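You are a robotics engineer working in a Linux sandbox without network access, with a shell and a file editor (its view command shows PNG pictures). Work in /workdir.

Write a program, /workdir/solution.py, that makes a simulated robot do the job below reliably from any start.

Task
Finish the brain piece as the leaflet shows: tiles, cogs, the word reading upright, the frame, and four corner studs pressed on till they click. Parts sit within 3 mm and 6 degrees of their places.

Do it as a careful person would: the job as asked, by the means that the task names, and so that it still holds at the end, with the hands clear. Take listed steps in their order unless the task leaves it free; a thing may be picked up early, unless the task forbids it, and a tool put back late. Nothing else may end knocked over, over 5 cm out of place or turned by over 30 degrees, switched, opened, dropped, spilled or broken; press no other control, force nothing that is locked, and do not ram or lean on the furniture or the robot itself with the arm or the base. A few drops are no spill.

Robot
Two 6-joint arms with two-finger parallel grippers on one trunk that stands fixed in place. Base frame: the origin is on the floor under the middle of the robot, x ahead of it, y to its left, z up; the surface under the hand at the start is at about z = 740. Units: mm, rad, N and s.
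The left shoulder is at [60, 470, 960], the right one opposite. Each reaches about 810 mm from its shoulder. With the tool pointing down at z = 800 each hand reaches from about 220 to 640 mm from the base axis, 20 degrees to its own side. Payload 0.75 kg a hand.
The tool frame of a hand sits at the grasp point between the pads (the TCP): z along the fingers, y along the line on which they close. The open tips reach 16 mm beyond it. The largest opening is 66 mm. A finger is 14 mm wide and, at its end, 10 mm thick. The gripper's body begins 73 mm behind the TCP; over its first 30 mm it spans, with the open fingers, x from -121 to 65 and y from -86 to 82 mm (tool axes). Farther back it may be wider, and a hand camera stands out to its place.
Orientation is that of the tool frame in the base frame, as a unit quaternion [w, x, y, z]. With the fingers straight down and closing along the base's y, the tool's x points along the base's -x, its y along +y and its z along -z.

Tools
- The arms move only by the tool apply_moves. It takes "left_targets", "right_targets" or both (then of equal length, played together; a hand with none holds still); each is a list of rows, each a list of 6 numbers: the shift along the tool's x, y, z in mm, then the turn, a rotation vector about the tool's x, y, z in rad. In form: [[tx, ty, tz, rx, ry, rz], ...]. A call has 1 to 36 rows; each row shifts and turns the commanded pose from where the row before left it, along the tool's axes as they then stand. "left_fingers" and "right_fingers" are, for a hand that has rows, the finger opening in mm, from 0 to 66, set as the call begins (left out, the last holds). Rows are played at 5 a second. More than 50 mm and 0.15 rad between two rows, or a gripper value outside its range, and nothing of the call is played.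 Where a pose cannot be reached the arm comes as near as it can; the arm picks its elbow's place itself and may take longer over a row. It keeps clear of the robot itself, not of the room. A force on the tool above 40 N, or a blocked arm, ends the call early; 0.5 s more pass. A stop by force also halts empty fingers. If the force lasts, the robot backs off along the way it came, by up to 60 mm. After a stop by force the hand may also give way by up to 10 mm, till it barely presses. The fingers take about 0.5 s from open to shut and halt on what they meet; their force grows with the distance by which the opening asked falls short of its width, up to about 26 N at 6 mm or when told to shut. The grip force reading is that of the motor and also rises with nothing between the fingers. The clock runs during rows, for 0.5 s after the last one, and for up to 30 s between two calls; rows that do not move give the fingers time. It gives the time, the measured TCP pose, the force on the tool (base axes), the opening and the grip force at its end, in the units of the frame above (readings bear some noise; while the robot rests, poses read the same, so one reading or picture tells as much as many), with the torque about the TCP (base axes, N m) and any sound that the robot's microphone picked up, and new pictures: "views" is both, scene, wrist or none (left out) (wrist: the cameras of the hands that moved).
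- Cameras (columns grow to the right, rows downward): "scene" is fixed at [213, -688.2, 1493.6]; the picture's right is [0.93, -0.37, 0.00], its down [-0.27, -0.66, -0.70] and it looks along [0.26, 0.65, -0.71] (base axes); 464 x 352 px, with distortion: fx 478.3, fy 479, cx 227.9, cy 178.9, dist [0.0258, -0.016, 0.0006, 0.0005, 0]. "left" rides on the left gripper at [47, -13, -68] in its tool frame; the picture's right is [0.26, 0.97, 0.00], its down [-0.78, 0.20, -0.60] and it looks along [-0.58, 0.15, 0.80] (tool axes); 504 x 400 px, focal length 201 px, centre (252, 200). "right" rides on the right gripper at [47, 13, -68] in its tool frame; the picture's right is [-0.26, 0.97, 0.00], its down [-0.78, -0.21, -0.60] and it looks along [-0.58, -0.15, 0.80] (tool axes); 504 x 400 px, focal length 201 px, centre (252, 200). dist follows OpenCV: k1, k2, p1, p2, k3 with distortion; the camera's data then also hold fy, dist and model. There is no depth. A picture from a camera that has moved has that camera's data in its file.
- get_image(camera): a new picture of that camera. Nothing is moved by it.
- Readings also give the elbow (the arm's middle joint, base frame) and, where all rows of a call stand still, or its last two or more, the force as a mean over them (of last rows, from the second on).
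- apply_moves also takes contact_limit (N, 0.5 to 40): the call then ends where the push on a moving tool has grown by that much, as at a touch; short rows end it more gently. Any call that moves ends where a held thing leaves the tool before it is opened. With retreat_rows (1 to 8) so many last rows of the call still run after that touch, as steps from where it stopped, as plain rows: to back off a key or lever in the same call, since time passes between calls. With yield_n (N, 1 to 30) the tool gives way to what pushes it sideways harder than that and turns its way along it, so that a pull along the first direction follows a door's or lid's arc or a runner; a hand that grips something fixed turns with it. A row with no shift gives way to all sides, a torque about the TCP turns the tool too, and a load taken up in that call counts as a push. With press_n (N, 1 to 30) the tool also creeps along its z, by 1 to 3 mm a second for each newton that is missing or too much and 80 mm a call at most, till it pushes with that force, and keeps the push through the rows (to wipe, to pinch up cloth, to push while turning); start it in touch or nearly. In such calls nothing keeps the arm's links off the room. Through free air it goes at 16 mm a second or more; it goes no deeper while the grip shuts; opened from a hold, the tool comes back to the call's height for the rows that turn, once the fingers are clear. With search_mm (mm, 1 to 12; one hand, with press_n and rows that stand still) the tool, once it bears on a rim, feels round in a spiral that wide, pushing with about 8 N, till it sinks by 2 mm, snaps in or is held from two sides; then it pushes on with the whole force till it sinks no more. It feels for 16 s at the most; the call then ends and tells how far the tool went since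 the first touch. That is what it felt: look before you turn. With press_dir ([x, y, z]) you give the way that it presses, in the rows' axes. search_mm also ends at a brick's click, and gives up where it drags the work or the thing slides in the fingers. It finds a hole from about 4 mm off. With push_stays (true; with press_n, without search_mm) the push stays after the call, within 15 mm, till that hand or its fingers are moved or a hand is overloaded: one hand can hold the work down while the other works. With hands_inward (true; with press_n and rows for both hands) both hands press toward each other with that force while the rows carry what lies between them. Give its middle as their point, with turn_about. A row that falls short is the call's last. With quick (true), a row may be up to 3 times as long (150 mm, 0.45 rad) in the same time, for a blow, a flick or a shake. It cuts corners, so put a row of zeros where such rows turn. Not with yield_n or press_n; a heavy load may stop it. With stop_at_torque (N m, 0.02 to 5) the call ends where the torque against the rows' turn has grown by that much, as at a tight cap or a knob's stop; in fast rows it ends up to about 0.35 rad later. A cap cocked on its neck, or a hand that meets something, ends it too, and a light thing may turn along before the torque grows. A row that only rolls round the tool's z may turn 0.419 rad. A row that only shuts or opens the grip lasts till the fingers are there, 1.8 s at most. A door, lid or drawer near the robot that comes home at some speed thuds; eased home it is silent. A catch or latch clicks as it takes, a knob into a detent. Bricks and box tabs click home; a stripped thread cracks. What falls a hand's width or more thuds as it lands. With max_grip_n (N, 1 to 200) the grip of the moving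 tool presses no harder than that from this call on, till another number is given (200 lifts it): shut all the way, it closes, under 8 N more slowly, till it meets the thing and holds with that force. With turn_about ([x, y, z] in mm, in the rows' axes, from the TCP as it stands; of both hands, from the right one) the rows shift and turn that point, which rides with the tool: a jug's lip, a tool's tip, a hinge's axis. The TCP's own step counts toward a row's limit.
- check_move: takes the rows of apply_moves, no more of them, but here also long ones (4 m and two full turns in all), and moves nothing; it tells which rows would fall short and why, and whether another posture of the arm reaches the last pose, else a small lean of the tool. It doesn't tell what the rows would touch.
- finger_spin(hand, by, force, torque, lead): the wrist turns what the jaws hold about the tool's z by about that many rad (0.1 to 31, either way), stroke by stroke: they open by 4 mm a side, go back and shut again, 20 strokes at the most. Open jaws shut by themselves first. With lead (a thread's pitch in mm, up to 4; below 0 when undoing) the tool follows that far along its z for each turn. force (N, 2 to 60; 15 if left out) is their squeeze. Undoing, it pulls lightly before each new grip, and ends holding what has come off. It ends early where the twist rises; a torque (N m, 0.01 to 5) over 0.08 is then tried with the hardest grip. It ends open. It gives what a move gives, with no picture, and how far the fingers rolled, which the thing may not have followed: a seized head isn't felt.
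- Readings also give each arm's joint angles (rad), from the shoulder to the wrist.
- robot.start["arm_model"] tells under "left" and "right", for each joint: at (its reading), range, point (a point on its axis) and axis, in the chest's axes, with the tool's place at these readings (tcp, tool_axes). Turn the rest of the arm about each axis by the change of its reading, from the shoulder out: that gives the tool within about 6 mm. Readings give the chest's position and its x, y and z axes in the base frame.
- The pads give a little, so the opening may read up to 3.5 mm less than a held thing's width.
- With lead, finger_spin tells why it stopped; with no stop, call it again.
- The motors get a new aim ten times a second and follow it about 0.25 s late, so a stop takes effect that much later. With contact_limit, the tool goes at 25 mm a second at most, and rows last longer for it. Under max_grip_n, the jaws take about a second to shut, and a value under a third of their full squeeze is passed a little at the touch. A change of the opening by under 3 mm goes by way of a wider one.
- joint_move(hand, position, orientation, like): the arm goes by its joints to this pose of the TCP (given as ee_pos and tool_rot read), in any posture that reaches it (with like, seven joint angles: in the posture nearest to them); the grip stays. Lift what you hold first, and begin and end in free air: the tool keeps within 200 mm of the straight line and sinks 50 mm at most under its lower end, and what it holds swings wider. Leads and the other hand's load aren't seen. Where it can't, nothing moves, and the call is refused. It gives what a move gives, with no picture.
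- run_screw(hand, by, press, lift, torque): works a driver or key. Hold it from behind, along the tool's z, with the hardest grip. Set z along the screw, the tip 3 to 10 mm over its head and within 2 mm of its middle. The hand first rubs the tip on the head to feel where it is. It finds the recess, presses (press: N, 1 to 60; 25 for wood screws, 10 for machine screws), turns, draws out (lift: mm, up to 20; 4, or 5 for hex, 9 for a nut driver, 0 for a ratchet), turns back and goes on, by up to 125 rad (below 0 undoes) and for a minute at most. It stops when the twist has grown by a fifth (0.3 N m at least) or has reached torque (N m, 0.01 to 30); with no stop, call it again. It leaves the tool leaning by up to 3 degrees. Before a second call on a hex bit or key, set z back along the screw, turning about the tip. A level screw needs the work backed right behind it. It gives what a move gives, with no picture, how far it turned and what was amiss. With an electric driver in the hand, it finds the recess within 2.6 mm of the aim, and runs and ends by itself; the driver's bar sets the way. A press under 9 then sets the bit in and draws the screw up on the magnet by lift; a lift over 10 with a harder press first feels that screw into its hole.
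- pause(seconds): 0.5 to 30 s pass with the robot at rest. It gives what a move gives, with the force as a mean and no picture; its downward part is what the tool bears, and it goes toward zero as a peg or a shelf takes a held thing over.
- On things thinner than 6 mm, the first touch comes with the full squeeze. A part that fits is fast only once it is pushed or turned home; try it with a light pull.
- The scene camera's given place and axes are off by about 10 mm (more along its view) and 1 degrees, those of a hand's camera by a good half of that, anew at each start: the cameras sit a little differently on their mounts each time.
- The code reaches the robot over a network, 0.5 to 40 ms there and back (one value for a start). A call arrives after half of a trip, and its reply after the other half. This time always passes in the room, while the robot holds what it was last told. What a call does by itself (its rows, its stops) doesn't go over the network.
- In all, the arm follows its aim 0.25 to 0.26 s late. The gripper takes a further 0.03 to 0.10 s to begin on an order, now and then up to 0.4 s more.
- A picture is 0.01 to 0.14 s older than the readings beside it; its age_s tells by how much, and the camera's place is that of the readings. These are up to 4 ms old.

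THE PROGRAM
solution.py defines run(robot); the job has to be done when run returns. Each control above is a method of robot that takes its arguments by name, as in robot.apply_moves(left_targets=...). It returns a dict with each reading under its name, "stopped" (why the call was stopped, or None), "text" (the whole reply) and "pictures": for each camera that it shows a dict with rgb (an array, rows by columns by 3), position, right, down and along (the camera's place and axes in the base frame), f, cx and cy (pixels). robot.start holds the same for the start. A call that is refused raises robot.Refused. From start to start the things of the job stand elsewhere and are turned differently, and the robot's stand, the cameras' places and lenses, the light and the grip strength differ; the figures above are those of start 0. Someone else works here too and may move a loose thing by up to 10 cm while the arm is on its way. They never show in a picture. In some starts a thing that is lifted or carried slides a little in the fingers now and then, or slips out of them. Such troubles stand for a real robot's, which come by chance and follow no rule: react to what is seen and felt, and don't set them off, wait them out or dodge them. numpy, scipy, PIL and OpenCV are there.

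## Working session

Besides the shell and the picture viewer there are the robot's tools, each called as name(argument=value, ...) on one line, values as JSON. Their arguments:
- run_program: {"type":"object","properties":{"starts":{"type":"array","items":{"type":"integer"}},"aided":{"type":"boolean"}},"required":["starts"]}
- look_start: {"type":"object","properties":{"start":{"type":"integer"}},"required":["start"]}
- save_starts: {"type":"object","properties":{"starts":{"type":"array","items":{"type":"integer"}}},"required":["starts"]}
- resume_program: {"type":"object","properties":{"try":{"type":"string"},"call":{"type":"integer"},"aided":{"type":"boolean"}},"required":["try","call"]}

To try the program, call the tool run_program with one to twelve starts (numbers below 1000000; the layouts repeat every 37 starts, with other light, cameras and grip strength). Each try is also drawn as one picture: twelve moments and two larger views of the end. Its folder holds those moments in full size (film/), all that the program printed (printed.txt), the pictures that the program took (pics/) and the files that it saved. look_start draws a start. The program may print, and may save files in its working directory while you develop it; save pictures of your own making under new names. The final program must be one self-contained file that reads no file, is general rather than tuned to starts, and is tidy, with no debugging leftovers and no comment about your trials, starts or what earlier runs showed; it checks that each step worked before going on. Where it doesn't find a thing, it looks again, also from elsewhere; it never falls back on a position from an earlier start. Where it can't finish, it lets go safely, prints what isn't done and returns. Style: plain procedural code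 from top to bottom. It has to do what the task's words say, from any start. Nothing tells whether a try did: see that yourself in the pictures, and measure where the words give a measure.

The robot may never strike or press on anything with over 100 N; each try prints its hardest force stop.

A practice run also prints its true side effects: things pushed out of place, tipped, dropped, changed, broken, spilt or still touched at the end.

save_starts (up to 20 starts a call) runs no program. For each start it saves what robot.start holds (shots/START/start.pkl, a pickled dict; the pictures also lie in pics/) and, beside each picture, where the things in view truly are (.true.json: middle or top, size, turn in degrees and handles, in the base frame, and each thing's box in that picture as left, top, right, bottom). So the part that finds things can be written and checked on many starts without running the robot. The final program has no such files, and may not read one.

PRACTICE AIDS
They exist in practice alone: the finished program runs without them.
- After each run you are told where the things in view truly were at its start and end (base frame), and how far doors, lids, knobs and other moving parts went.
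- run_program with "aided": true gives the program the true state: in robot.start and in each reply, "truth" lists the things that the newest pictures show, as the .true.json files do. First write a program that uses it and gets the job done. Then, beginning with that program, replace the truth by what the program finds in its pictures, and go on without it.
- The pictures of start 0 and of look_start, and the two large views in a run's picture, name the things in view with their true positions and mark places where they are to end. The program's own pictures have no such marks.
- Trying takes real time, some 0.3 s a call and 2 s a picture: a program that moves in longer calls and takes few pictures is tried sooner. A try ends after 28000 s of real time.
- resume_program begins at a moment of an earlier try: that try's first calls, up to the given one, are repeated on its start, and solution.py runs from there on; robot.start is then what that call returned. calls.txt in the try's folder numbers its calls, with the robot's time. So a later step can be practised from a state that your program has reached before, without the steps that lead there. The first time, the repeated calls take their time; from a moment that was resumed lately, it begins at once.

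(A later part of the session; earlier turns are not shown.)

```bash
cd /workdir; cat src/70_plan.py src/90_main.py
```

```text
# ---------------------------------------------------------------- planning

PLANNED_REACH = 596.0
LOWEST_JOINTS, HIGHEST_JOINTS = (-180, -180, -180, -75, 15, -165), (180, 68.3, 65, 75, 118, 165)
LEANS = np.arange(-30, 51, 5) * DEG
TIPPING_TURNS = np.array([-70, -60, 60, 70]) * DEG
# Cuts through a finger: z, x from and to, and y from and to beyond the tip.
FINGER_CUTS = [(16.5, -2, 9, 0, 4), (10, -4, 10.5, 0, 7), (2, -6.5, 11.5, 1, 10), (-8, -10, 13.5, 2, 13),
               (-21, -14, 16, 3, 18), (-35, -19, 20, 4, 45), (-55, -26, 24, 6, 55)]
BODY_POINTS = ([(x, y, -73) for x in (-35, 35) for y in (-86, -43, 0, 43, 86)]
               + [(x, y, z) for y in (-28, 0, 28) for x, z in ((68, -73), (47, -64), (-80, -73), (-121, -73), (-121, -135))]
               + [(x, y, -200) for x in (-45, 45) for y in (-45, 45)])
TIP = np.array([3.5, 0, 16.2])
# How far ahead the robot keeps the TCP and the gripper's body, to be clear of its own trunk.
LEAST_AHEAD, BODY_AHEAD = 228.0, 178.0


def obstacles(job, skip=None):
    loose = [(thing["pose"], thing["kind"]) for thing in job["loose"] if thing is not skip]
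    return [job["board"], job["leaflet"]] + built(job) + loose


def varied(job, costs):
    """Costs with some chance in them once a step has gone wrong, so that the next try differs."""
    return costs + min(job["setbacks"], 4) * 0.6 * job["chance"].random(costs.shape)


def height_maps(job, skip=None):
    """The height of everything on a millimetre grid: with a slight margin, with a wide one, and its lows."""
    x, y = map_grid(1.0)
    top = np.full((x.size, y.size), TABLE_Z, np.float32)
    for frame, model in obstacles(job, skip):
        corners = carry(frame, model["corners"])[:, :2] - MAP_LOW
        rows, columns = (slice(max(int(low), 0), max(int(high) + 2, 0)) for low, high in zip(corners.min(0), corners.max(0)))
        for planes in model["solids"]:
            nx, ny, nz, offset = moved_solid(frame, planes).T[..., None, None]
            nz = np.where(abs(nz) < 1e-6, 1e-6, nz)
            z = -(nx * x[rows] + ny * y[:, columns] + offset) / nz
            upper, lower = np.where(nz > 0, z, np.inf).min(0), np.where(nz < 0, z, -np.inf).max(0)
            top[rows, columns] = np.maximum(top[rows, columns], np.where(upper > lower, upper, 0))
    near, wide = (cv2.getStructuringElement(cv2.MORPH_ELLIPSE, (size, size)) for size in (5, 17))
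    return {"near": cv2.dilate(top, near), "wide": cv2.dilate(top, wide),
            "low": cv2.erode(np.where(table_depth(job, x, y) > 0, top, np.float32(0)), wide)}


def look_up(heights, points):
    cells = np.clip(np.round(points[..., :2] - MAP_LOW).astype(int), 0, np.array(heights.shape) - 1)
    return heights[cells[..., 0], cells[..., 1]]


def hand_points(widths, gap):
    """Points on the hand, for each width of a grip that opens by the gap on each side."""
    fingers = np.array([(x, side * y, z, side) for z, x0, x1, y0, y1 in FINGER_CUTS for side in (-1, 1)
                        for x in (x0, (x0 + x1) / 2, x1) for y in (y0, (y0 + y1 + gap) / 2, y1 + gap)])
    points = np.vstack([fingers, np.c_[BODY_POINTS, np.zeros(len(BODY_POINTS))]])
    return points[:, :3] + np.multiply.outer(np.asarray(widths) / 2, np.outer(points[:, 3], [0, 1, 0]))


def carry_all(frames, points):
    return points @ frames[..., :3, :3].swapaxes(-1, -2) + frames[..., None, :3, 3]


def within_limits(hand, tools, reach):
    """Which tool poses the arm can take."""
    joints, body = backward(hand, tools) / DEG, carry_all(tools, np.array(BODY_POINTS))
    clear = (body[..., 0] + 0.2 * np.maximum(body[..., 2] - 860, 0)).min(-1) > BODY_AHEAD
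    return ((wrist_reach(hand, tools) < reach) & clear & (tools[..., 0, 3] > LEAST_AHEAD)
            & np.all((joints > LOWEST_JOINTS) & (joints < HIGHEST_JOINTS), axis=-1))


def tool_costs(world, hand, tools, widths, gap):
    """How awkward each tool pose is; endless where the arm can't take it or the hand would touch something."""
    costs = np.full(tools.shape[:-2], np.inf)
    able = within_limits(hand, tools, PLANNED_REACH)
    tools = tools[able]
    points = carry_all(tools, hand_points(np.broadcast_to(widths, able.shape)[able], gap))
    touching, crowded = (points[..., 2] - look_up(world[name], points) < 0.3 for name in ("near", "wide"))
    joints = backward(hand, tools)
    cost = (((1 + tools[:, 2, 2]) * 12) + (tools[:, 2, 1] / 0.12) ** 2 + (joints[:, 5] / 2.5) ** 2 + (joints[:, 3] / 0.9) ** 2
            + (np.maximum(wrist_reach(hand, tools) - 560, 0) / 22) ** 2 + (np.maximum(joints[:, 1] / DEG - 62, 0) / 3) ** 2
            + 0.25 * crowded.sum(1))
    costs[able] = np.where(touching.any(1), np.inf, cost)
    return costs


def resting_frame(thing):
    """The frame at a part's middle, within the part, whose axes are its own and whose z points up the most."""
    rot = max(Rotation.create_group("O").as_matrix(), key=lambda rot: (thing["pose"][:3, :3] @ rot)[2, 2] + 1e-3 * rot.trace())
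    return pose(np.round(rot), UP * thing["kind"]["size"][2] / 2)


def grasp_table(kind, rest, rough=False):
    """The ways to hold a part that rests like this: tool poses in the part's frame, like ones along the first axis.

    Rough ways meet the part askew; they only serve to fetch it from where no square grip reaches.
    """
    upright, on_end, is_round = rest[2, 2] > 0.5, abs(rest[2, 2]) > 0.5, kind["turns"] == ROUND
    extent, rows = abs(rest[:3, :3]).T @ kind["size"], []
    turns, count = kind["turns"] if upright else 1, ROUND if is_round and on_end else 4
    offsets = {200: np.arange(-20, 66, 16 if rough else 8), 60: (-14, 0, 14)}.get(kind["size"][0], (0,))
    skews = np.array([0] if count == ROUND or not rough else [-30, -15, 0, 15, 30]) * DEG
    rolls = np.array([-18, -9, 0, 9, 18] if rough else [0]) * DEG
    for heading in np.arange(count // turns) * 2 * np.pi / count:
        ahead, closing = rot_z(heading).T[:2]
        width = kind["size"][0] if count == ROUND else abs(closing) @ extent
        if width > 61 or (is_round and abs(rest[2, :3] @ closing) > 0.5):
            continue
        for lean, offset, higher, skew, roll in product(LEANS, offsets if width < 50 else (0,), (0, 3), skews, rolls):
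            if upright:
                contact = UP * (kind["grip"] + 5.5 * abs(np.sin(lean)) + higher - extent[2] / 2)
            else:
                contact = UP * (higher / 2 - 1) - rest[2, :3] * 2.5 * is_round
            rot = rot_z(heading + skew) @ rot_x(roll) @ tool_rot(0, lean)
            wide = width / np.cos(skew) + 24 * abs(np.tan(skew)) + 10 * abs(np.sin(roll))
            cost = (0.6 * higher + 3 * (width > 50) + (skew / 0.2) ** 2
                    + (((offset - 44) / 30) ** 2 if extent[0] > 100 else abs(offset) / 10))
            if wide < 62 and (BODY_POINTS @ rot[2]).min() - TIP @ rot[2] + contact[2] > extent[2] / 2 + 4:
                rows.append((rest @ pose(rot, contact - offset * ahead - rot @ TIP), wide, cost, lean, heading))
    table = dict(zip(("tools", "width", "cost", "lean", "heading"), map(np.array, zip(*rows))))
    return dict(table, tools=np.array([level(0, 0, 0, turn * 2 * np.pi / turns) @ table["tools"] for turn in range(turns)]))


def grasp_costs(world, hand, frame, table, gap, wanted=True):
    """For each way to hold a part at this pose, its cost and which of the like ones is best."""
    costs = np.full(table["tools"].shape[:2], np.inf)
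    wanted = np.broadcast_to(wanted, costs.shape[1])
    if wanted.any():
        costs[:, wanted] = tool_costs(world, hand, frame @ table["tools"][:, wanted], table["width"][wanted], gap)
    return costs.min(0), costs.argmin(0)


def free_spots(world, kind):
    """Level poses on bare, flat ground with room for a part and the fingers round it."""
    half = kind["size"][:2] / 2 + [4, 12] if kind["size"][0] > 100 else np.full(2, kind["size"][0] / 2 + 14)
    patch = np.array([(u, v, 0) for u, v in product(*(np.linspace(-reach, reach, int(reach / 6) + 2) for reach in half))])
    places = np.array(list(product(np.arange(230, 620, 12.0), np.arange(-408, 409, 24.0), [0])))
    found = []
    for yaw in np.arange(0, 360, 30) * DEG:
        spots = np.tile(level(0, 0, 0, yaw), (len(places), 1, 1))
        spots[:, :3, 3] = places
        spots[:, 2, 3] = look_up(world["near"], carry_all(spots, patch)).max(1)
        lows = look_up(world["low"], carry_all(spots, patch * [*np.maximum(1 - 16 / half, 0), 0])).min(1)
        found.append(spots[(spots[:, 2, 3] < BOARD_Z + 0.5) & (spots[:, 2, 3] - lows < 0.5)])
    return np.vstack(found)


def plan_entry(hand, table, choice, like, put, final):
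    return {"hand": hand, "grasp": table["tools"][like, choice], "width": table["width"][choice], "put": put,
            "final": final}


def plan_transfer(job, world, thing, goal, table, picks):
    """Straight to the goal if one hand can do that, else to a spot from which one can; None if there is no way."""
    kind = thing["kind"]
    ends = {hand: grasp_costs(world, hand, shift(0, 0, 1.5) @ goal, table, 2.5) for hand in HANDS}
    places = {hand: ends[hand][0] + table["cost"] for hand in HANDS}
    hand = min(HANDS, key=lambda hand: (picks[hand][0] + places[hand]).min())
    choice = np.argmin(picks[hand][0] + places[hand])
    if np.isfinite(picks[hand][0][choice] + places[hand][choice]) and not thing.get("askew"):
        put = goal @ table["tools"][ends[hand][1][choice], choice]
        return plan_entry(hand, table, choice, picks[hand][1][choice], put, True)
    if not any(np.isfinite(picks[hand][0]).any() for hand in HANDS):
        return None
    spots = free_spots(world, kind)
    spots = spots[np.arctan2(spots[:, 1, 0], spots[:, 0, 0]) % (2 * np.pi) < 2 * np.pi / kind["turns"] - 0.01]
    giver, taker = (min(HANDS, key=lambda hand: costs[hand].min()) for costs in ({h: picks[h][0] for h in HANDS}, places))
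    far = np.maximum(*(np.linalg.norm(spots[:, :2, 3] - shoulder(hand)[:2], axis=1) for hand in (giver, taker)))
    near = np.linalg.norm(spots[:, :2, 3] - thing["pose"][:2, 3], axis=1)
    best, found = (np.inf, None), 0
    for spot in spots[np.argsort(np.maximum(far, 480) + 0.1 * near)][:500]:
        onward = min((grasp_costs(world, hand, spot, table, 5, np.isfinite(places[hand]))[0] + places[hand]).min() for hand in HANDS)
        for hand in HANDS if np.isfinite(onward) else ():
            puts, likes = grasp_costs(world, hand, spot, table, 5, np.isfinite(picks[hand][0]))
            costs = onward + puts + picks[hand][0] + table["cost"]
            choice = np.argmin(costs)
            found += np.isfinite(costs[choice])
            if costs[choice] < best[0]:
                put = spot @ table["tools"][likes[choice], choice]
                best = costs[choice], plan_entry(hand, table, choice, picks[hand][1][choice], put, False)
        if found > 25:
            break
    return best[1]


def tipped_by(rest, heading, turn):
    """The pose of a part that was taken from this heading, once the hand has leaned on by a turn."""
    return pose(rot_y(-turn) @ rot_z(-heading)) @ inverse(rest)


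def tipping_costs(kind, rest, table, turn):
    """For each way to hold a part, how awkward it is to tip it by this turn; endless unless that helps to right it."""
    ups = np.array([tipped_by(rest, heading, turn)[2, :3] for heading in table["heading"]])
    righted = ups[:, 2] > 0.8 if rest[2, 2] > -0.5 else abs(ups[:, 2]) < 0.6
    helps = (righted & (abs(ups) @ kind["size"] < 45)) | (turn == 0)
    lean = table["lean"] + turn
    costs = table["cost"] + 12 * (1 - np.cos(lean)) + 3 * (abs(turn) < 65 * DEG)
    return np.where(helps & (lean > LEANS[0] - 0.01) & (lean < LEANS[-1] + 0.01), costs, np.inf)


def onward_cost(world, kind, frame):
    """How awkward it will be to go on righting a part that is let go in this pose."""
    rest = resting_frame({"kind": kind, "pose": frame})
    if rest[2, 2] > 0.5:
        return 0.0
    settled = level(*(frame @ rest)[:2, 3], 0, yaw_of(frame @ rest)) @ inverse(rest)
    settled = raised(settled, carry(frame, kind["corners"])[:, 2].min() - carry(settled, kind["corners"])[:, 2].min())
    table = grasp_table(kind, rest)
    costs = np.min([tipping_costs(kind, rest, table, turn) for turn in TIPPING_TURNS], axis=0)
    return min((grasp_costs(world, hand, settled, table, 5, np.isfinite(costs))[0] + costs).min() for hand in HANDS)


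def plan_set_down(job, world, thing, rest, table, picks, turns):
    """Brings a part to a handy spot, tipping it toward upright by one of the given turns on the way."""
    kind, options = thing["kind"], []
    spots = free_spots(world, kind)
    for hand, turn in product(HANDS, turns):
        away = np.linalg.norm(spots[:, :2, 3] - shoulder(hand)[:2], axis=1)
        awkward = ((away - 420) / 70) ** 2 + np.linalg.norm(spots[:, :2, 3] - thing["pose"][:2, 3], axis=1) / 200
        costs = picks[hand][0] + tipping_costs(kind, rest, table, turn)
        for choice in [choice for choice in np.argsort(costs)[:6] if np.isfinite(costs[choice])]:
            tipped = tipped_by(rest, table["heading"][choice], turn)
            tools = spots @ raised(tipped, -carry(tipped, kind["corners"])[:, 2].min()) @ table["tools"][0, choice]
            order = np.argsort(awkward + 1e3 * ~within_limits(hand, tools, PLANNED_REACH))[:400]
            totals = costs[choice] + awkward[order] + tool_costs(world, hand, tools[order], table["width"][choice], 5)
            options += [(total, hand, choice, tool) for total, tool in zip(varied(job, totals), tools[order]) if total < np.inf]
    best, tried = (np.inf, None), []
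    for total, hand, choice, tool in sorted(options, key=lambda option: option[0]):
        frame = tool @ inverse(table["tools"][0, choice])
        if total >= best[0] or len(tried) >= 60:
            break
        if not any((abs(frame - other)[:3] < [0.3, 0.3, 0.3, 30]).all() for other in tried):
            tried.append(frame)
            total += min(onward_cost(world, kind, frame), 50)
            if total < best[0]:
                best = total, plan_entry(hand, table, choice, picks[hand][1][choice], tool, False)
    return best[1]


def easiest_approach(job, world, place, table, rolls):
    """The place, rolled a little about its long axis where that brings it within easier reach."""
    places = [place @ pose(rot_x(roll), (0, 0, 12 * abs(roll))) for roll in rolls]
    costs = [min((grasp_costs(world, hand, shift(0, 0, 1.5) @ job["panel"] @ other, table, 2.5)[0] + table["cost"]).min()
                 for hand in HANDS) + (roll / 0.08) ** 2 for other, roll in zip(places, rolls)]
    return places[np.argmin(costs)]


def plan_move(job, thing, place):
    """The next pick and put that brings a part toward its place on the panel (without one: to a handy spot), or None."""
    world, rest = height_maps(job, thing), resting_frame(thing)
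    for gap, rough in ((5, False), (2.5, False), (4, True)):
        table = grasp_table(thing["kind"], rest, rough)
        table["cost"] = varied(job, table["cost"])
        picks = {hand: grasp_costs(world, hand, thing["pose"], table, gap) for hand in HANDS}
        if rough or place is None:
            plan = None
        elif rest[2, 2] > 0.5:
            if "bar" in thing["kind"]["name"] and gap == 5:
                place = easiest_approach(job, world, place, table, np.array([0, -3, 3, -5, 5]) * DEG)
            plan = plan_transfer(job, world, thing, job["panel"] @ place, table, picks)
        else:
            plan = plan_set_down(job, world, thing, rest, table, picks, TIPPING_TURNS)
        if not plan and gap < 5:
            plan = plan_set_down(job, world, thing, rest, table, picks, [0.0])
        if plan:
            return dict(plan, gap=gap, rough=rough, place=place)
    return None


# ---------------------------------------------------------------- the job

MOST_ROUNDS = 20


def first_look(job):
    """Calibrates both arms and maps the table; False if the panel or the furniture isn't found."""
    views = {}
    for hand in HANDS:
        move(job, hand, [mirrored(hand, *REST)])
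        reset_aim(job, hand)
    for hand in HANDS:
        views[hand] = survey(job, hand)
        job[hand]["lens"] = views[hand][0]
        if not measure_fingers(job, hand, views[hand]):
            return False
        learn_arm(job, hand, [views[hand][i] for i in (2, 3, 1, 4, 5, 0)])
    for hand in HANDS:
        if "panel" in job:
            learn_arm(job, hand, panel_views(job, hand))
        note("KEYS", hand, len(job[hand]["keys"]))  #DBG
        if len(job[hand]["keys"]) < 3:
            return False
        balance_colours(job, hand, views[hand])
    keep("survey0.pkl", [{k: v for k, v in view.items() if k != "rgb"} for view in views["left"] + views["right"]])  #DBG
    found = find_furniture(job, views["left"] + views["right"])
    detect(job, views["left"] + views["right"])
    note("SURVEY", found, job["panel"][:2, 3], yaw_of(job["panel"]) / DEG, [(t["kind"]["name"], "%.2f" % t["score"], *t["pose"][:2, 3].astype(int).tolist()) for t in job["loose"]])  #DBG
    return found


def look_again(job):
    """Finds the panel and the loose parts anew."""
    for hand in HANDS:
        park(job, hand)
    job["surveys"] += 1
    views = survey(job, "left") + survey(job, "right")
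    keep("survey%d.pkl" % job["surveys"], [{k: v for k, v in view.items() if k != "rgb"} for view in views])  #DBG
    if measure_panel(job, views[2:4]) is None:
        score, frame = max((spot_panel(job, view, yaw_of(job["panel"]) + np.arange(-30, 31, 3) * DEG) for view in views),
                           key=lambda found: found[0])
        if score > 0.35:
            shift_panel(job, frame)
            measure_panel(job, views[2:4])
    detect(job, views)
    note("SURVEY", job["panel"][:2, 3], yaw_of(job["panel"]) / DEG, [(t["kind"]["name"], "%.2f" % t["score"], *t["pose"][:2, 3].astype(int).tolist()) for t in job["loose"]])  #DBG


def take_from_list(job, name, goal):
    """The spotted part of this kind that lies nearest to the goal, or None."""
    alike = [thing for thing in job["loose"] if thing["kind"]["name"] == name]
    nearest = min(alike, key=lambda thing: np.linalg.norm(thing["pose"][:2, 3] - goal[:2, 3]), default=None)
    job["loose"] = [thing for thing in job["loose"] if thing is not nearest]
    return nearest


def make_room(job):
    """Moves aside those studs that would be hard to get at once the frame stands."""
    frame = [{"kind": job["kinds"][name], "pose": job["panel"] @ place} for name, place in STEPS if "bar" in name]
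    for thing in [thing for thing in job["loose"] if thing["kind"]["name"] == "stud"]:
        later = plan_move(dict(job, placed=job["placed"] + frame), thing, STEPS[-1][1])
        near = np.abs(carry(inverse(job["panel"]), thing["pose"][:3, 3])).max() < 170
        if near and (not later or later["rough"]) and inspect(job, thing):
            plan = plan_move(job, thing, None)
            note("  MAKE ROOM", bool(plan))  #DBG
            hold = plan and pick(job, thing, plan)
            if hold:
                thing.update(set_down(job, hold, plan["put"]))


def do_step(job, name, place):
    """Fetches a part of this kind and seats it in its place; False if that fails again and again."""
    thing = None
    job.update(setbacks=0, missed=[], clicked=False)
    for _ in range(MOST_ROUNDS):
        thing = thing or take_from_list(job, name, job["panel"] @ place)
        if not thing:
            look_again(job)
            continue
        spotted = dict(thing)
        plan = (thing.pop("measured", False) or inspect(job, thing)) and plan_move(job, thing, place)
        if plan: note("  plan", plan["hand"], "final", plan["final"], "gap", plan["gap"], "rough", plan["rough"], "tip %.0f" % (tilt_of(plan["place"]) / DEG), "lean %.0f %.0f" % (180 - tilt_of(thing["pose"] @ plan["grasp"]) / DEG, 180 - tilt_of(plan["put"]) / DEG), "reach %.0f %.0f" % (wrist_reach(plan["hand"], thing["pose"] @ plan["grasp"]), wrist_reach(plan["hand"], plan["put"])), plan["put"][:3, 3])  #DBG
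        if plan is None: note("  NO PLAN"); keep("noplan%d.pkl" % CALLS[0], ({k: v for k, v in job.items() if k not in ("robot", "reply")}, thing, place))  #DBG
        hold, seated = plan and pick(job, thing, plan), False
        if not plan:
            job["missed"].append(spotted)
            thing, job["loose"] = None, []
        elif hold and not plan["final"]:
            thing = set_down(job, hold, plan["put"])
            continue
        elif hold and insert(job, hold, plan["place"], plan["put"] @ hold["pose"]):
            thing = {"kind": hold["kind"], "pose": held_pose(job, hold)}
            if "bar" in name or "cog" in name:
                bear(job, hold["hand"], np.zeros(6))
            let_go(job, hold["hand"], plan["width"] + (14 if name == "stud" else 5))
            seated = check_seat(job, thing, place)
        elif hold:
            thing = put_aside(job, hold)
        if job["clicked"] if name == "stud" else seated:
            job["placed"].append({"kind": job["kinds"][name], "pose": job["panel"] @ place})
            return True
        job["setbacks"] += 1
        note("  SETBACK", job["setbacks"])  #DBG
    return False


def run(robot):
    robot = Logged(robot)  #DBG
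    job = start_job(robot)
    ready = False
    while not ready and job["surveys"] < 4:
        ready = first_look(job)
        job["surveys"] += not ready
    if ready:
        for name, place in STEPS:
            note("STEP", len(job["placed"]), name); checkpoint(job, len(job["placed"]))  #DBG
            if not do_step(job, name, place):
                break
            if name == "word":
                make_room(job)
        for hand in HANDS:
            park(job, hand)
    for name, _ in STEPS[len(job["placed"]):]:
        print("Not done:", name)
    note("END", len(job["placed"]), *(np.round(job[hand]["band"] * 1e3).tolist() for hand in HANDS), [job[hand]["drag"] for hand in HANDS])  #DBG
```

```bash
cd /workdir; cat src/50_calib.py src/55_survey.py src/60_detect.py src/65_recognise.py
```

```text
# ---------------------------------------------------------------- maps of the table

MAP_LOW, MAP_HIGH = np.array([160.0, -680.0]), np.array([880.0, 680.0])


def map_grid(cell):
    return np.meshgrid(*(np.arange(low, high, cell) for low, high in zip(MAP_LOW, MAP_HIGH)), indexing="ij", sparse=True)


def table_map(job, view, z, cell, others=(), slant=2.1):
    """A view laid flat on the plane at height z (rows along x, columns along y), and where it holds."""
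    _, camera, blocks, _ = sight_of(job, view, others)
    rows, columns = view["rgb"].shape[:2]
    grid = np.dstack(np.meshgrid(np.arange(0, columns, 4), np.arange(0, rows, 4))) + 1.5
    rays = unit(np.dstack([(grid - view["centre"]) / view["f"], np.ones(grid.shape[:2])]).reshape(-1, 3))
    sinking = -rays @ camera[2, :3]
    ends = rays * (camera[2, 3] - z) / np.maximum(sinking, 0.1)[:, None]
    free = (sinking > 1 / slant) & ~hidden(np.zeros(3), ends, blocks, 2.5)
    free = cv2.resize(np.uint8(free.reshape(grid.shape[:2])), (columns, rows), interpolation=cv2.INTER_NEAREST)
    lens = np.array([[view["f"], 0, view["centre"][0]], [0, view["f"], view["centre"][1]], [0, 0, 1]])
    warp = lens @ (inverse(camera) @ [[0, cell, MAP_LOW[0]], [cell, 0, MAP_LOW[1]], [0, 0, z], [0, 0, 1]])[:3]
    x, y = map_grid(cell)
    flat, valid = (cv2.warpPerspective(picture, warp, (y.size, x.size), flags=cv2.WARP_INVERSE_MAP | way)
                   for picture, way in ((view["rgb"], cv2.INTER_LINEAR), (free, cv2.INTER_NEAREST)))
    return flat, (valid > 0) & (np.hypot(x - camera[0, 3], y - camera[1, 3]) < slant * (camera[2, 3] - z))


def match_pattern(flat, valid, cell, pattern, size, yaws):
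    """Where a pattern (a function of u and v, 0 where it tells nothing) best fits a map."""
    best = (-1.0, None)
    valid = valid.astype(np.float32)
    flat = flat.astype(np.float32) * valid
    x, y = np.meshgrid(*[np.arange(-size, size + 1) * cell] * 2, indexing="ij")
    for yaw in yaws:
        wanted = pattern(x * np.cos(yaw) + y * np.sin(yaw), y * np.cos(yaw) - x * np.sin(yaw)).astype(np.float32)
        used = (wanted != 0).astype(np.float32)
        count, sum_a, sum_aa, sum_b, sum_bb, sum_ab = (
            cv2.filter2D(a, -1, b, borderType=cv2.BORDER_CONSTANT) for a, b in (
                (valid, used), (flat, used), (flat * flat, used), (valid, wanted), (valid, wanted ** 2),
                (flat, wanted)))
        count = np.maximum(count, 1)
        spread = np.maximum(sum_aa - sum_a ** 2 / count, 0.02 * count) * np.maximum(sum_bb - sum_b ** 2 / count, 1)
        score = (sum_ab - sum_a * sum_b / count) / np.sqrt(spread) * np.sqrt(count / used.sum())
        at = np.unravel_index(np.argmax(score), score.shape)
        if score[at] > best[0]:
            best = (float(score[at]), (*(MAP_LOW + np.array(at) * cell), yaw))
    return best


def panel_pattern(u, v):
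    out = np.where(np.maximum(abs(u), abs(v)) < 100, 0.3, np.where(np.maximum(abs(u), abs(v)) < 112, 1.1, 0))
    out[(abs(u - 11.8) < 51) & (abs(v - 12) < 53)] = 1.7
    for centre in POCKETS.values():
        out[np.maximum(abs(u - centre[0]), abs(v - centre[1])) < 10] = 0.2
    for centre in AXLES.values():
        out[np.hypot(u - centre[0], v - centre[1]) < 7] = 1.2
    return out


def spot_panel(job, view, yaws):
    """A score and the panel's rough pose in one view."""
    flat, valid = table_map(job, view, PANEL_Z + 2, 4.0)
    score, (x, y, yaw) = match_pattern(np.log(flat.mean(2) + 25), valid, 4.0, panel_pattern, 40, yaws)
    return score, level(x, y, PANEL_Z, yaw)


# ---------------------------------------------------------------- calibration

def measure_fingers(job, hand, views):
    """Finds how the camera sits on the hand from the open fingers, which are dark in every view."""
    brightest = np.sort([view["raw"].mean(2) for view in views], axis=0)[-2].astype(np.float32)
    limit = cv2.threshold(brightest.astype(np.uint8), 0, 255, cv2.THRESH_OTSU)[0]
    outline_only = cv2.GaussianBlur(np.float32(200) * (brightest > 0.8 * limit), (0, 0), 1)
    to_camera = frame_shift_matrix(inverse(MOUNT[hand]))
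    stiffness, fit = to_camera.T @ held_to(ARM_SPREAD[6:12]) @ to_camera, {"pose": np.eye(4)}
    for gray, reaches in ((outline_only, (40, 40, 30, 20, 12, 8, 5)), (brightest, (3, 2, 2))):
        sight = (dict(views[0], rgb=np.dstack([gray] * 3)), MOUNT[hand], [], 0)
        fit = fit_shape(finger_shape(66.0), fit["pose"], [sight], np.eye(4), stiffness, reaches)
    if fit["match"] > 0.6:
        job[hand]["mount"] = inverse(fit["pose"]) @ MOUNT[hand]
        job[hand]["errors"][6:12] = untwist(inverse(MOUNT[hand]) @ job[hand]["mount"])
    return fit["match"] > 0.6


def calibration_misses(job, hand, errors, panel):
    """How badly an arm's errors and the panel's pose explain all that its camera has measured."""
    arm, mount = job[hand], camera_mount(hand, errors)
    misses = [untwist(mount @ inverse(arm["mount"])) / [0.4, 0.15, 0.4, 0.3 * DEG, 0.3 * DEG, 0.2 * DEG]]
    for joints, seen, root in arm["keys"]:
        misses.append(root @ untwist(mount @ seen @ inverse(panel) @ true_tool(hand, joints, errors)))
    return np.array(misses)


def calibrate(job, rounds=2):
    """Fits the errors of both arms and the panel's place to all key views."""
    size = len(ARM_SPREAD)
    scale = np.r_[ARM_SPREAD, ARM_SPREAD, 100, 100, 1]
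    state = np.r_[job["left"]["errors"], job["right"]["errors"], job["panel"][:2, 3], yaw_of(job["panel"])]
    for _ in range(rounds):
        normal = np.diag(np.r_[np.ones(2 * size), 0.01, 0.01, 0.01])
        pull = np.r_[-state[:-3] / scale[:-3], 0, 0, 0]
        for number, hand in enumerate(HANDS):
            if "mount" not in job[hand]:
                continue
            columns = np.r_[number * size:(number + 1) * size, 2 * size:2 * size + 3]
            tries = [state[columns] + nudge for nudge in np.vstack([0 * columns, np.diag(scale[columns] * 1e-4)])]
            misses = np.array([calibration_misses(job, hand, own[:-3], level(own[-3], own[-2], PANEL_Z, own[-1]))
                               for own in tries])
            weight = np.repeat(1 / np.sqrt(1 + (misses[0] ** 2).sum(1) / 20), 6)
            slopes = (misses[1:] - misses[0]).reshape(len(columns), -1) / 1e-4
            normal[np.ix_(columns, columns)] += (slopes * weight) @ slopes.T
            pull[columns] -= slopes @ (weight * misses[0].ravel())
        state = state + np.linalg.solve(normal, pull) * scale
    job["left"]["errors"], job["right"]["errors"] = state[:size], state[size:-3]
    job["panel"] = level(state[-3], state[-2], PANEL_Z, state[-1])


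def track_panel(job, view, start, spread, reaches, others=()):
    """The panel's pose as one view shows it; spread tells how far off the tool may be."""
    to_tool = frame_shift_matrix(inverse(view_tool(job, view)) @ start)
    stiffness = to_tool.T @ held_to([spread] * 3 + [spread * 0.2 * DEG] * 3) @ to_tool
    return fit_shape(job["panel shape"], start, [sight_of(job, view, others)], start, stiffness, reaches)


def add_key(job, view, fit):
    """Keeps a view of the panel for the calibration."""
    hand = view["hand"]
    seen = inverse(view_tool(job, view)) @ fit["pose"]
    to_panel = frame_shift_matrix(inverse(seen))
    information = to_panel.T @ fit["information"] @ to_panel + held_to([30] * 3 + [0.2] * 3)
    spread = np.linalg.inv(information) + np.diag(np.array([0.2] * 3 + [0.06 * DEG] * 3) ** 2)
    in_camera = inverse(view_camera(job, view)) @ fit["pose"]
    job[hand]["keys"].append((view["joints"], in_camera, np.linalg.cholesky(np.linalg.inv(spread)).T))


# ---------------------------------------------------------------- the first look round

# Poses of the left hand as x, y, z, heading and lean (degrees); the right hand mirrors them.
REST = (310, 400, 980, 0, 0)
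SURVEY = [(310, 330, 950, 10, -8), (330, 170, 950, -35, -5), (400, 30, 940, -75, 8), (400, 70, 900, -5, 5),
          (470, 60, 950, -5, 22), (520, 230, 960, -25, 14), (480, 400, 950, 25, 8)]


def mirrored(hand, x, y, z, heading, lean):
    return pose(tool_rot(heading * SIDE[hand] * DEG, lean * DEG), (x, y * SIDE[hand], z))


def start_job(robot):
    job = {"robot": robot, "panel shape": panel_shape(), "kinds": part_kinds(),
           "placed": [], "loose": [], "missed": [], "clicked": False, "surveys": 0, "setbacks": 0,
           "chance": np.random.default_rng(0)}
    for hand in HANDS:
        job[hand] = {"errors": np.zeros(len(ARM_SPREAD)), "aim": read_pose(robot.start, hand), "drag": 2.7,
                     "astray": False, "parked": True,
                     "band": DEAD_BAND.copy(), "balance": np.ones(3, np.float32), "keys": []}
    take_readings(job, robot.start)
    return job


def learn_arm(job, hand, views):
    """Calibrates an arm on those of its views that show the panel."""
    for view in views:
        if "panel" not in job:
            score, start = spot_panel(job, view, np.arange(0, 360, 7.5) * DEG)
        elif len(job[hand]["keys"]) < 3:
            score, start = spot_panel(job, view, yaw_of(job["panel"]) + np.arange(-9, 10, 3) * DEG)
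        else:
            score, start = 1.0, job["panel"]
        fit = track_panel(job, view, start, 15, (10, 8, 6, 4, 3, 2, 2))
        if score > 0.45 and fit["match"] > 0.7 and fit["count"] > 150:
            job.setdefault("panel", start)
            add_key(job, view, fit)
            calibrate(job)


def panel_views(job, hand):
    """Views of the panel from three sides, as far as the arm reaches."""
    middle, views = job["panel"][:3, 3], []
    for turn in (-40, 0, 40):
        rots = [tool_rot(azimuth(hand, middle) + turn * DEG, lean * DEG) for lean in range(5, 36, 5)]
        tools = np.array([pose(rot, middle - 170 * rot[:, 2]) for rot in rots])
        for tool in tools[within_limits(hand, tools, EASY_REACH)][:1]:
            views.append(move(job, hand, [tool], rest=3, look=True))
    move(job, hand, [mirrored(hand, *REST)])
    return views


def survey(job, hand):
    """Views of one half of the table; each new survey takes them from somewhat different places."""
    other = np.array([0, 0, 0, 0, 0]) if job["surveys"] == 0 else np.array([-12, 0, -8, 0, 2]) + np.array(
        [15, 25, 8, 14, 0]) * np.cos(job["surveys"] * np.array([1.1, 2.3, 0.7, 2.9, 0]))
    views = [move(job, hand, [mirrored(hand, *(station + other))], rest=3, opening=66, look=True) for station in SURVEY]
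    move(job, hand, [mirrored(hand, *REST)])
    return views
# ---------------------------------------------------------------- finding things

MAP_CELL = 2.0
LEAST_CONTRAST = 0.14


def in_frame(frame, x, y):
    """Places on the map in a level frame's own axes."""
    x, y = x - frame[0, 3], y - frame[1, 3]
    return x * frame[0, 0] + y * frame[1, 0], x * frame[0, 1] + y * frame[1, 1]


def balance_colours(job, hand, views):
    """Scales a camera's colours so that the board round the panel is gray."""
    u, v = in_frame(job["panel"], *map_grid(4.0))
    around = (np.maximum(abs(u), abs(v)) > 115) & (np.hypot(u, v) < 190)
    colours = np.vstack([flat[valid & around] for flat, valid in (table_map(job, view, BOARD_Z, 4.0) for view in views)])
    blueness = colours[:, 2] / (colours[:, 0] + 1)
    job[hand]["balance"] *= 130 / np.median(colours[blueness > np.median(blueness)], axis=0)
    for view in views:
        view["rgb"] = view["raw"] * job[hand]["balance"]


def evidence_maps(job, views, z, others=()):
    """For each tint, how strongly the views show it at each place."""
    x, y = map_grid(MAP_CELL)
    maps = {tint: np.zeros((x.size, y.size), np.float32) for tint in (RED, TEAL, GOLD, GRAY, LIGHT, DARK)}
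    weights = np.zeros((x.size, y.size), np.float32)
    for view in views:
        flat, valid = table_map(job, view, z, MAP_CELL, others)
        if not valid.any():
            continue
        eye = view_camera(job, view)[:3, 3]
        weight = (100 * (eye[2] - z) / ((x - eye[0]) ** 2 + (y - eye[1]) ** 2 + (eye[2] - z) ** 2))[valid] ** 4
        colours = flat[valid]
        shade = np.clip(colours.mean(1), 1, 255)
        usual = np.full(valid.shape, np.median(shade), np.uint8)
        usual[valid] = shade
        shown = {tint: likeness(colours, tint) for tint in (RED, TEAL, GOLD, GRAY)}
        red, green, blue = colours.T + 6
        sheen = ramp(1 - blue / green, 0.16, 0.26) * ramp(green / red, 0.86, 0.95) * ramp(green, 135, 165)
        shown[GOLD] = np.maximum(shown[GOLD], sheen)
        shown[LIGHT] = ramp(shade / np.maximum(cv2.medianBlur(usual, 41)[valid], 80), 1.03, 1.35) * shown[GRAY]
        shown[DARK] = 1 - ramp(colours.min(1), 60, 190)
        for tint in maps:
            maps[tint][valid] += weight * shown[tint]
        weights[valid] += weight
    return {tint: maps[tint] / (weights + 1e-12) for tint in maps}


def scan(evidence, depth, reach, yaws, inside, outside, coarse=1):
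    """The best contrast between the inside of a figure and its surround at each place, and its yaw.

    depth(u, v) tells how far a point lies inside the figure; inside and outside are ranges of it.
    """
    count = int(reach / MAP_CELL / coarse)
    x, y = np.meshgrid(*[np.arange(-count, count + 1) * MAP_CELL * coarse] * 2, indexing="ij")
    small = cv2.resize(evidence, None, fx=1 / coarse, fy=1 / coarse, interpolation=cv2.INTER_AREA)
    best, best_yaw = np.full(small.shape, -1, np.float32), np.zeros(small.shape, np.float32)
    for yaw in yaws:
        deep = depth(*in_frame(level(0, 0, 0, yaw), x, y))
        inner, outer = ((deep >= low) & (deep < high) for low, high in (inside, outside))
        score = cv2.filter2D(small, -1, np.float32(inner / inner.sum() - outer / outer.sum()),
                             borderType=cv2.BORDER_CONSTANT)
        best_yaw[score > best] = yaw
        best = np.maximum(best, score)
    return (cv2.resize(best, evidence.shape[::-1], interpolation=cv2.INTER_CUBIC),
            cv2.resize(best_yaw, evidence.shape[::-1], interpolation=cv2.INTER_NEAREST))


def box_depth(half_u, half_v):
    return lambda u, v: np.minimum(half_u - abs(u), half_v - abs(v))


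def peak(score, yaws, z):
    at = np.unravel_index(np.argmax(score), score.shape)
    return float(score[at]), level(*(MAP_LOW + np.array(at) * MAP_CELL), z, float(yaws[at]))


def find_furniture(job, views):
    """Finds the board and the leaflet's stand; False if either isn't seen."""
    maps = evidence_maps(job, views, TABLE_Z + 3)
    score, yaws = scan(maps[GRAY], box_depth(160, 390), 440, np.arange(-12, 12.1, 0.5) * DEG, (0, 12), (-12, 0))
    board_score, board = peak(score, yaws, TABLE_Z)
    score, yaws = scan(1 - maps[DARK], lambda u, v: np.where(u < 30, np.minimum(u, 210 - abs(v)), 99), 240,
                       np.arange(-20, 20.1, 1) * DEG, (0, 20), (-12, 0))
    u, v = in_frame(board, *map_grid(MAP_CELL))
    leaflet_score, leaflet = peak(score * (u > 140) * (abs(v) < 300), yaws, TABLE_Z)
    stand = [[x, y, z] for y in (-212.0, 212.0) for x, z in ((-5, 0), (-5, 6), (128, 268), (200, 268), (200, 0))]
    job["board"] = board, shape([], [box_corners((-160, -390, -5), (160, 390, BOARD_Z - TABLE_Z))])
    job["leaflet"] = leaflet, shape([], [np.array(stand)])
    return board_score > 0.3 and leaflet_score > 0.15


def board_depth(job, x, y):
    return box_depth(160, 390)(*in_frame(job["board"][0], x, y))


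def table_depth(job, x, y):
    u, v = in_frame(job["board"][0], x, y)
    return box_depth(300, 515)(u - 88, v)


def ground_at(job, x, y):
    u, v = in_frame(job["panel"], x, y)
    return np.select([box_depth(51, 53)(u - 12, v - 12) > 0, box_depth(100, 100)(u, v) > 0, board_depth(job, x, y) > 0],
                     [PANEL_Z + PAPER_Z, PANEL_Z, BOARD_Z], TABLE_Z)


def built(job):
    """The panel and what is already on it, each as a pose and a shape."""
    return [(job["panel"], job["panel shape"])] + [(thing["pose"], thing["kind"]) for thing in job["placed"]]


def shift_panel(job, frame):
    """Notes that the panel has slid to this pose, with all that is on it."""
    frame = level(*frame[:2, 3], PANEL_Z, yaw_of(frame))
    for thing in job["placed"]:
        thing["pose"] = frame @ inverse(job["panel"]) @ thing["pose"]
    job["panel"] = frame


def middle_of(thing):
    return carry(thing["pose"], UP * thing["kind"]["size"][2] / 2)


def footprint(kind, frame):
    """How far each place on the map lies inside a part's outline."""
    u, v = in_frame(frame, *map_grid(MAP_CELL))
    half = kind["size"] / 2
    return box_depth(*half[:2])(u, v) if half[0] > half[1] else half[0] - np.hypot(u, v)


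def detect(job, views):
    """Lists the loose parts that the views show, as many of each kind as are still needed."""
    x, y = map_grid(MAP_CELL)
    u, v = in_frame(job["leaflet"][0], x, y)
    free, on_table = ~((u > -8) & (abs(v) < 214)), table_depth(job, x, y) > 4
    maps = {tint: evidence * free for tint, evidence in evidence_maps(job, views, BOARD_Z + 7, [job["leaflet"]]).items()}
    u, v = in_frame(job["panel"], x, y)
    for centre in CORNERS + list(AXLES.values()):
        maps[GOLD] *= np.hypot(u - centre[0], v - centre[1]) > 12
    maps[LIGHT] *= box_depth(58, 59)(u - 12, v - 12) < 0
    for thing in job["placed"]:
        maps[thing["kind"]["colour"]] *= footprint(thing["kind"], thing["pose"]) < -20
    job["loose"] = []
    for kind in sorted(job["kinds"].values(), key=lambda kind: -kind["size"][0]):
        half, evidence = kind["size"] / 2, maps[kind["colour"]]
        if half[0] > half[1]:
            depth, turns = box_depth(*half[:2]), np.arange(0, 180, 3 if half[0] > 50 else 10) * DEG
        else:
            depth, turns = (lambda u, v: half[0] - np.hypot(u, v)), [0.0]
        needed = sum(name == kind["name"] for name, _ in STEPS) - sum(thing["kind"] is kind for thing in job["placed"])
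        trust = np.prod([1 - 0.3 * (footprint(kind, thing["pose"]) > -10) for thing in job["missed"] if thing["kind"] is kind], 0)
        for _ in range(needed):
            score, yaws = scan(evidence, depth, half[0] + 14, turns, (1, 99), (-11, -4), 2 if half[0] > 50 else 1)
            best, frame = peak(score * (score > LEAST_CONTRAST) * on_table * trust, yaws, 0)
            if best > 0:
                evidence *= footprint(kind, frame) < -8
                maps[LIGHT] *= footprint(kind, frame) < -4
                frame[2, 3] = ground_at(job, *frame[:2, 3])
                job["loose"].append({"kind": kind, "pose": frame, "score": best})


# ---------------------------------------------------------------- telling how a part lies

LEAST_MATCH = 0.48
CUBE_TURNS = np.round(Rotation.create_group("O").as_matrix())


def about_middle(kind, rot):
    """The pose, in a part's frame, that turns it about its middle."""
    middle = UP * kind["size"][2] / 2
    return pose(rot, middle - rot @ middle)


def ways_to_lie(thing):
    """Groups of like turns in which a spotted part may rest."""
    name, yaw = thing["kind"]["name"], yaw_of(thing["pose"])
    if name == "stud":
        return [[np.eye(3)], [rot_x(np.pi)], [rot_z(turn * DEG) @ rot_x(np.pi / 2) for turn in range(0, 360, 15)]]
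    if "bar" in name:
        return [[rot_z(yaw + turn * DEG) @ rot_x(roll * DEG) for turn in (-3, 0, 3) for roll in rolls]
                for rolls in ((0,), (90, 180, 270))]
    if name == "word":
        return [[rot_z(yaw + turn * DEG) for turn in range(-15, 16, 5)]]
    return [[rot_z(turn * DEG) for turn in (range(0, 90, 10) if "tile" in name else range(0, 40, 7))]]


def gap_under(job, kind, frame):
    corners = carry(frame, kind["corners"])
    return (corners[:, 2] - ground_at(job, *corners[:, :2].T)).min()


def likely_poses(job, thing, rots, tilts):
    """Poses on the ground about where a part was spotted, in each turn and tilted by each rotation vector."""
    kind, middle = thing["kind"], middle_of(thing)
    rots = [cv2.Rodrigues(tilt)[0] @ rot for rot, tilt in product(rots, tilts)]
    frames = [pose(rot, middle - rot @ UP * kind["size"][2] / 2) for rot in rots]
    return [shift(0, 0, -gap_under(job, kind, frame)) @ frame for frame in frames]


def credit(job, kind, fit, sights):
    """A fit's match, less if it isn't upright; a stud's outline says little, so its hole and its footing count too."""
    match = fit["match"] - 0.08 * (fit["pose"][2, 2] < 0.7)
    if kind["name"] != "stud":
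        return match
    hole, gap = mark_match(kind, fit["pose"], sights), gap_under(job, kind, fit["pose"])
    return match + (0 if hole is None else 0.4 * (hole - 0.15)) - 0.04 * max(abs(gap) - 2, 0)


def marked_side(kind, frame, sights):
    """Of the poses in which a block's outline looks the same, that which best fits the mark seen or not seen."""
    best = (-np.inf, frame)
    for rot in CUBE_TURNS:
        if abs(abs(rot) @ kind["size"] - kind["size"]).max() < 2:
            other = frame @ about_middle(kind, rot)
            score = mark_match(kind, other, sights)
            if score is None:
                score = 0.25 if other[2, 2] < -0.5 else 0.3
            best = max(best, (score, other), key=lambda pair: pair[0])
    return best[1]


def slope_under(job, thing):
    """The axis about which a step in the ground may tilt a part; zero on flat ground."""
    corners = carry(thing["pose"], thing["kind"]["corners"])[:, :2]
    away = corners - corners.mean(0)
    ground = ground_at(job, *(corners + 4 * unit(away)).T)
    uphill = np.linalg.lstsq(away, ground - ground.mean(), rcond=None)[0]
    return unit(np.array([uphill[1], -uphill[0], 0])) * (np.ptp(ground) > 0)


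def recognise(job, thing, views):
    """Measures a spotted part's pose in close views; False if they don't show it."""
    kind, sights, ways = thing["kind"], [sight_of(job, view, built(job)) for view in views], ways_to_lie(thing)
    stiffness = held_to([4, 4, 3] + [(1.5 if kind["name"] == "stud" else 4) * DEG] * 3)
    fits = [locate(kind, likely_poses(job, thing, rots, [np.zeros(3)]), shift_grid(12, 1.5), sights, stiffness, 6)
            for rots in ways]
    fit = flat = max(fits, key=lambda fit: credit(job, kind, fit, sights))
    thing["pose"] = fit["pose"] if fit["match"] > LEAST_MATCH else thing["pose"]
    axis, most = slope_under(job, thing), min(35 * DEG, 10 / kind["size"][0] + 2 * DEG)
    if axis.any() or fit["match"] < LEAST_MATCH + 0.1:
        tilts = np.outer([0.3, 0.55, 0.7, 0.85, 1], axis * most) if axis.any() else ring((0, 0), most * 0.6, 0, 6)
        other = locate(kind, likely_poses(job, thing, ways[0], tilts), shift_grid(10, 1.5, (-3, 0, 3)), sights, stiffness, 6)
        fits.append(other)  #DBG
        if credit(job, kind, other, sights) > credit(job, kind, flat, sights) + (0.01 if axis.any() else 0.08):
            fit = other
    thing["why"] = [(round(f["match"], 2), round(credit(job, kind, f, sights), 2), round(gap_under(job, kind, f["pose"]), 1)) for f in fits]  #DBG
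    thing["pose"], thing["match"] = fit["pose"], fit["match"]
    if kind["mark"] and kind["turns"] != ROUND:
        thing["pose"] = marked_side(kind, fit["pose"], sights)
    if kind["turns"] == ROUND and abs(fit["pose"][2, 2]) < 0.5:
        thing["pose"] = fit["pose"] @ level(0, 0, 0, np.arctan2(fit["pose"][2, 1], fit["pose"][2, 0]))
    uneven, rest = slope_under(job, thing).any(), resting_frame(thing)
    resting = thing["pose"] @ rest
    if tilt_of(resting) < 8 * DEG and (not uneven or kind["name"] == "stud") and fit is flat:
        thing["pose"] = level(*resting[:3, 3], yaw_of(resting)) @ inverse(rest)
    thing["askew"] = kind["name"] == "stud" and fit is not flat and not thing.get("laid")
    return fit["match"] > LEAST_MATCH
```

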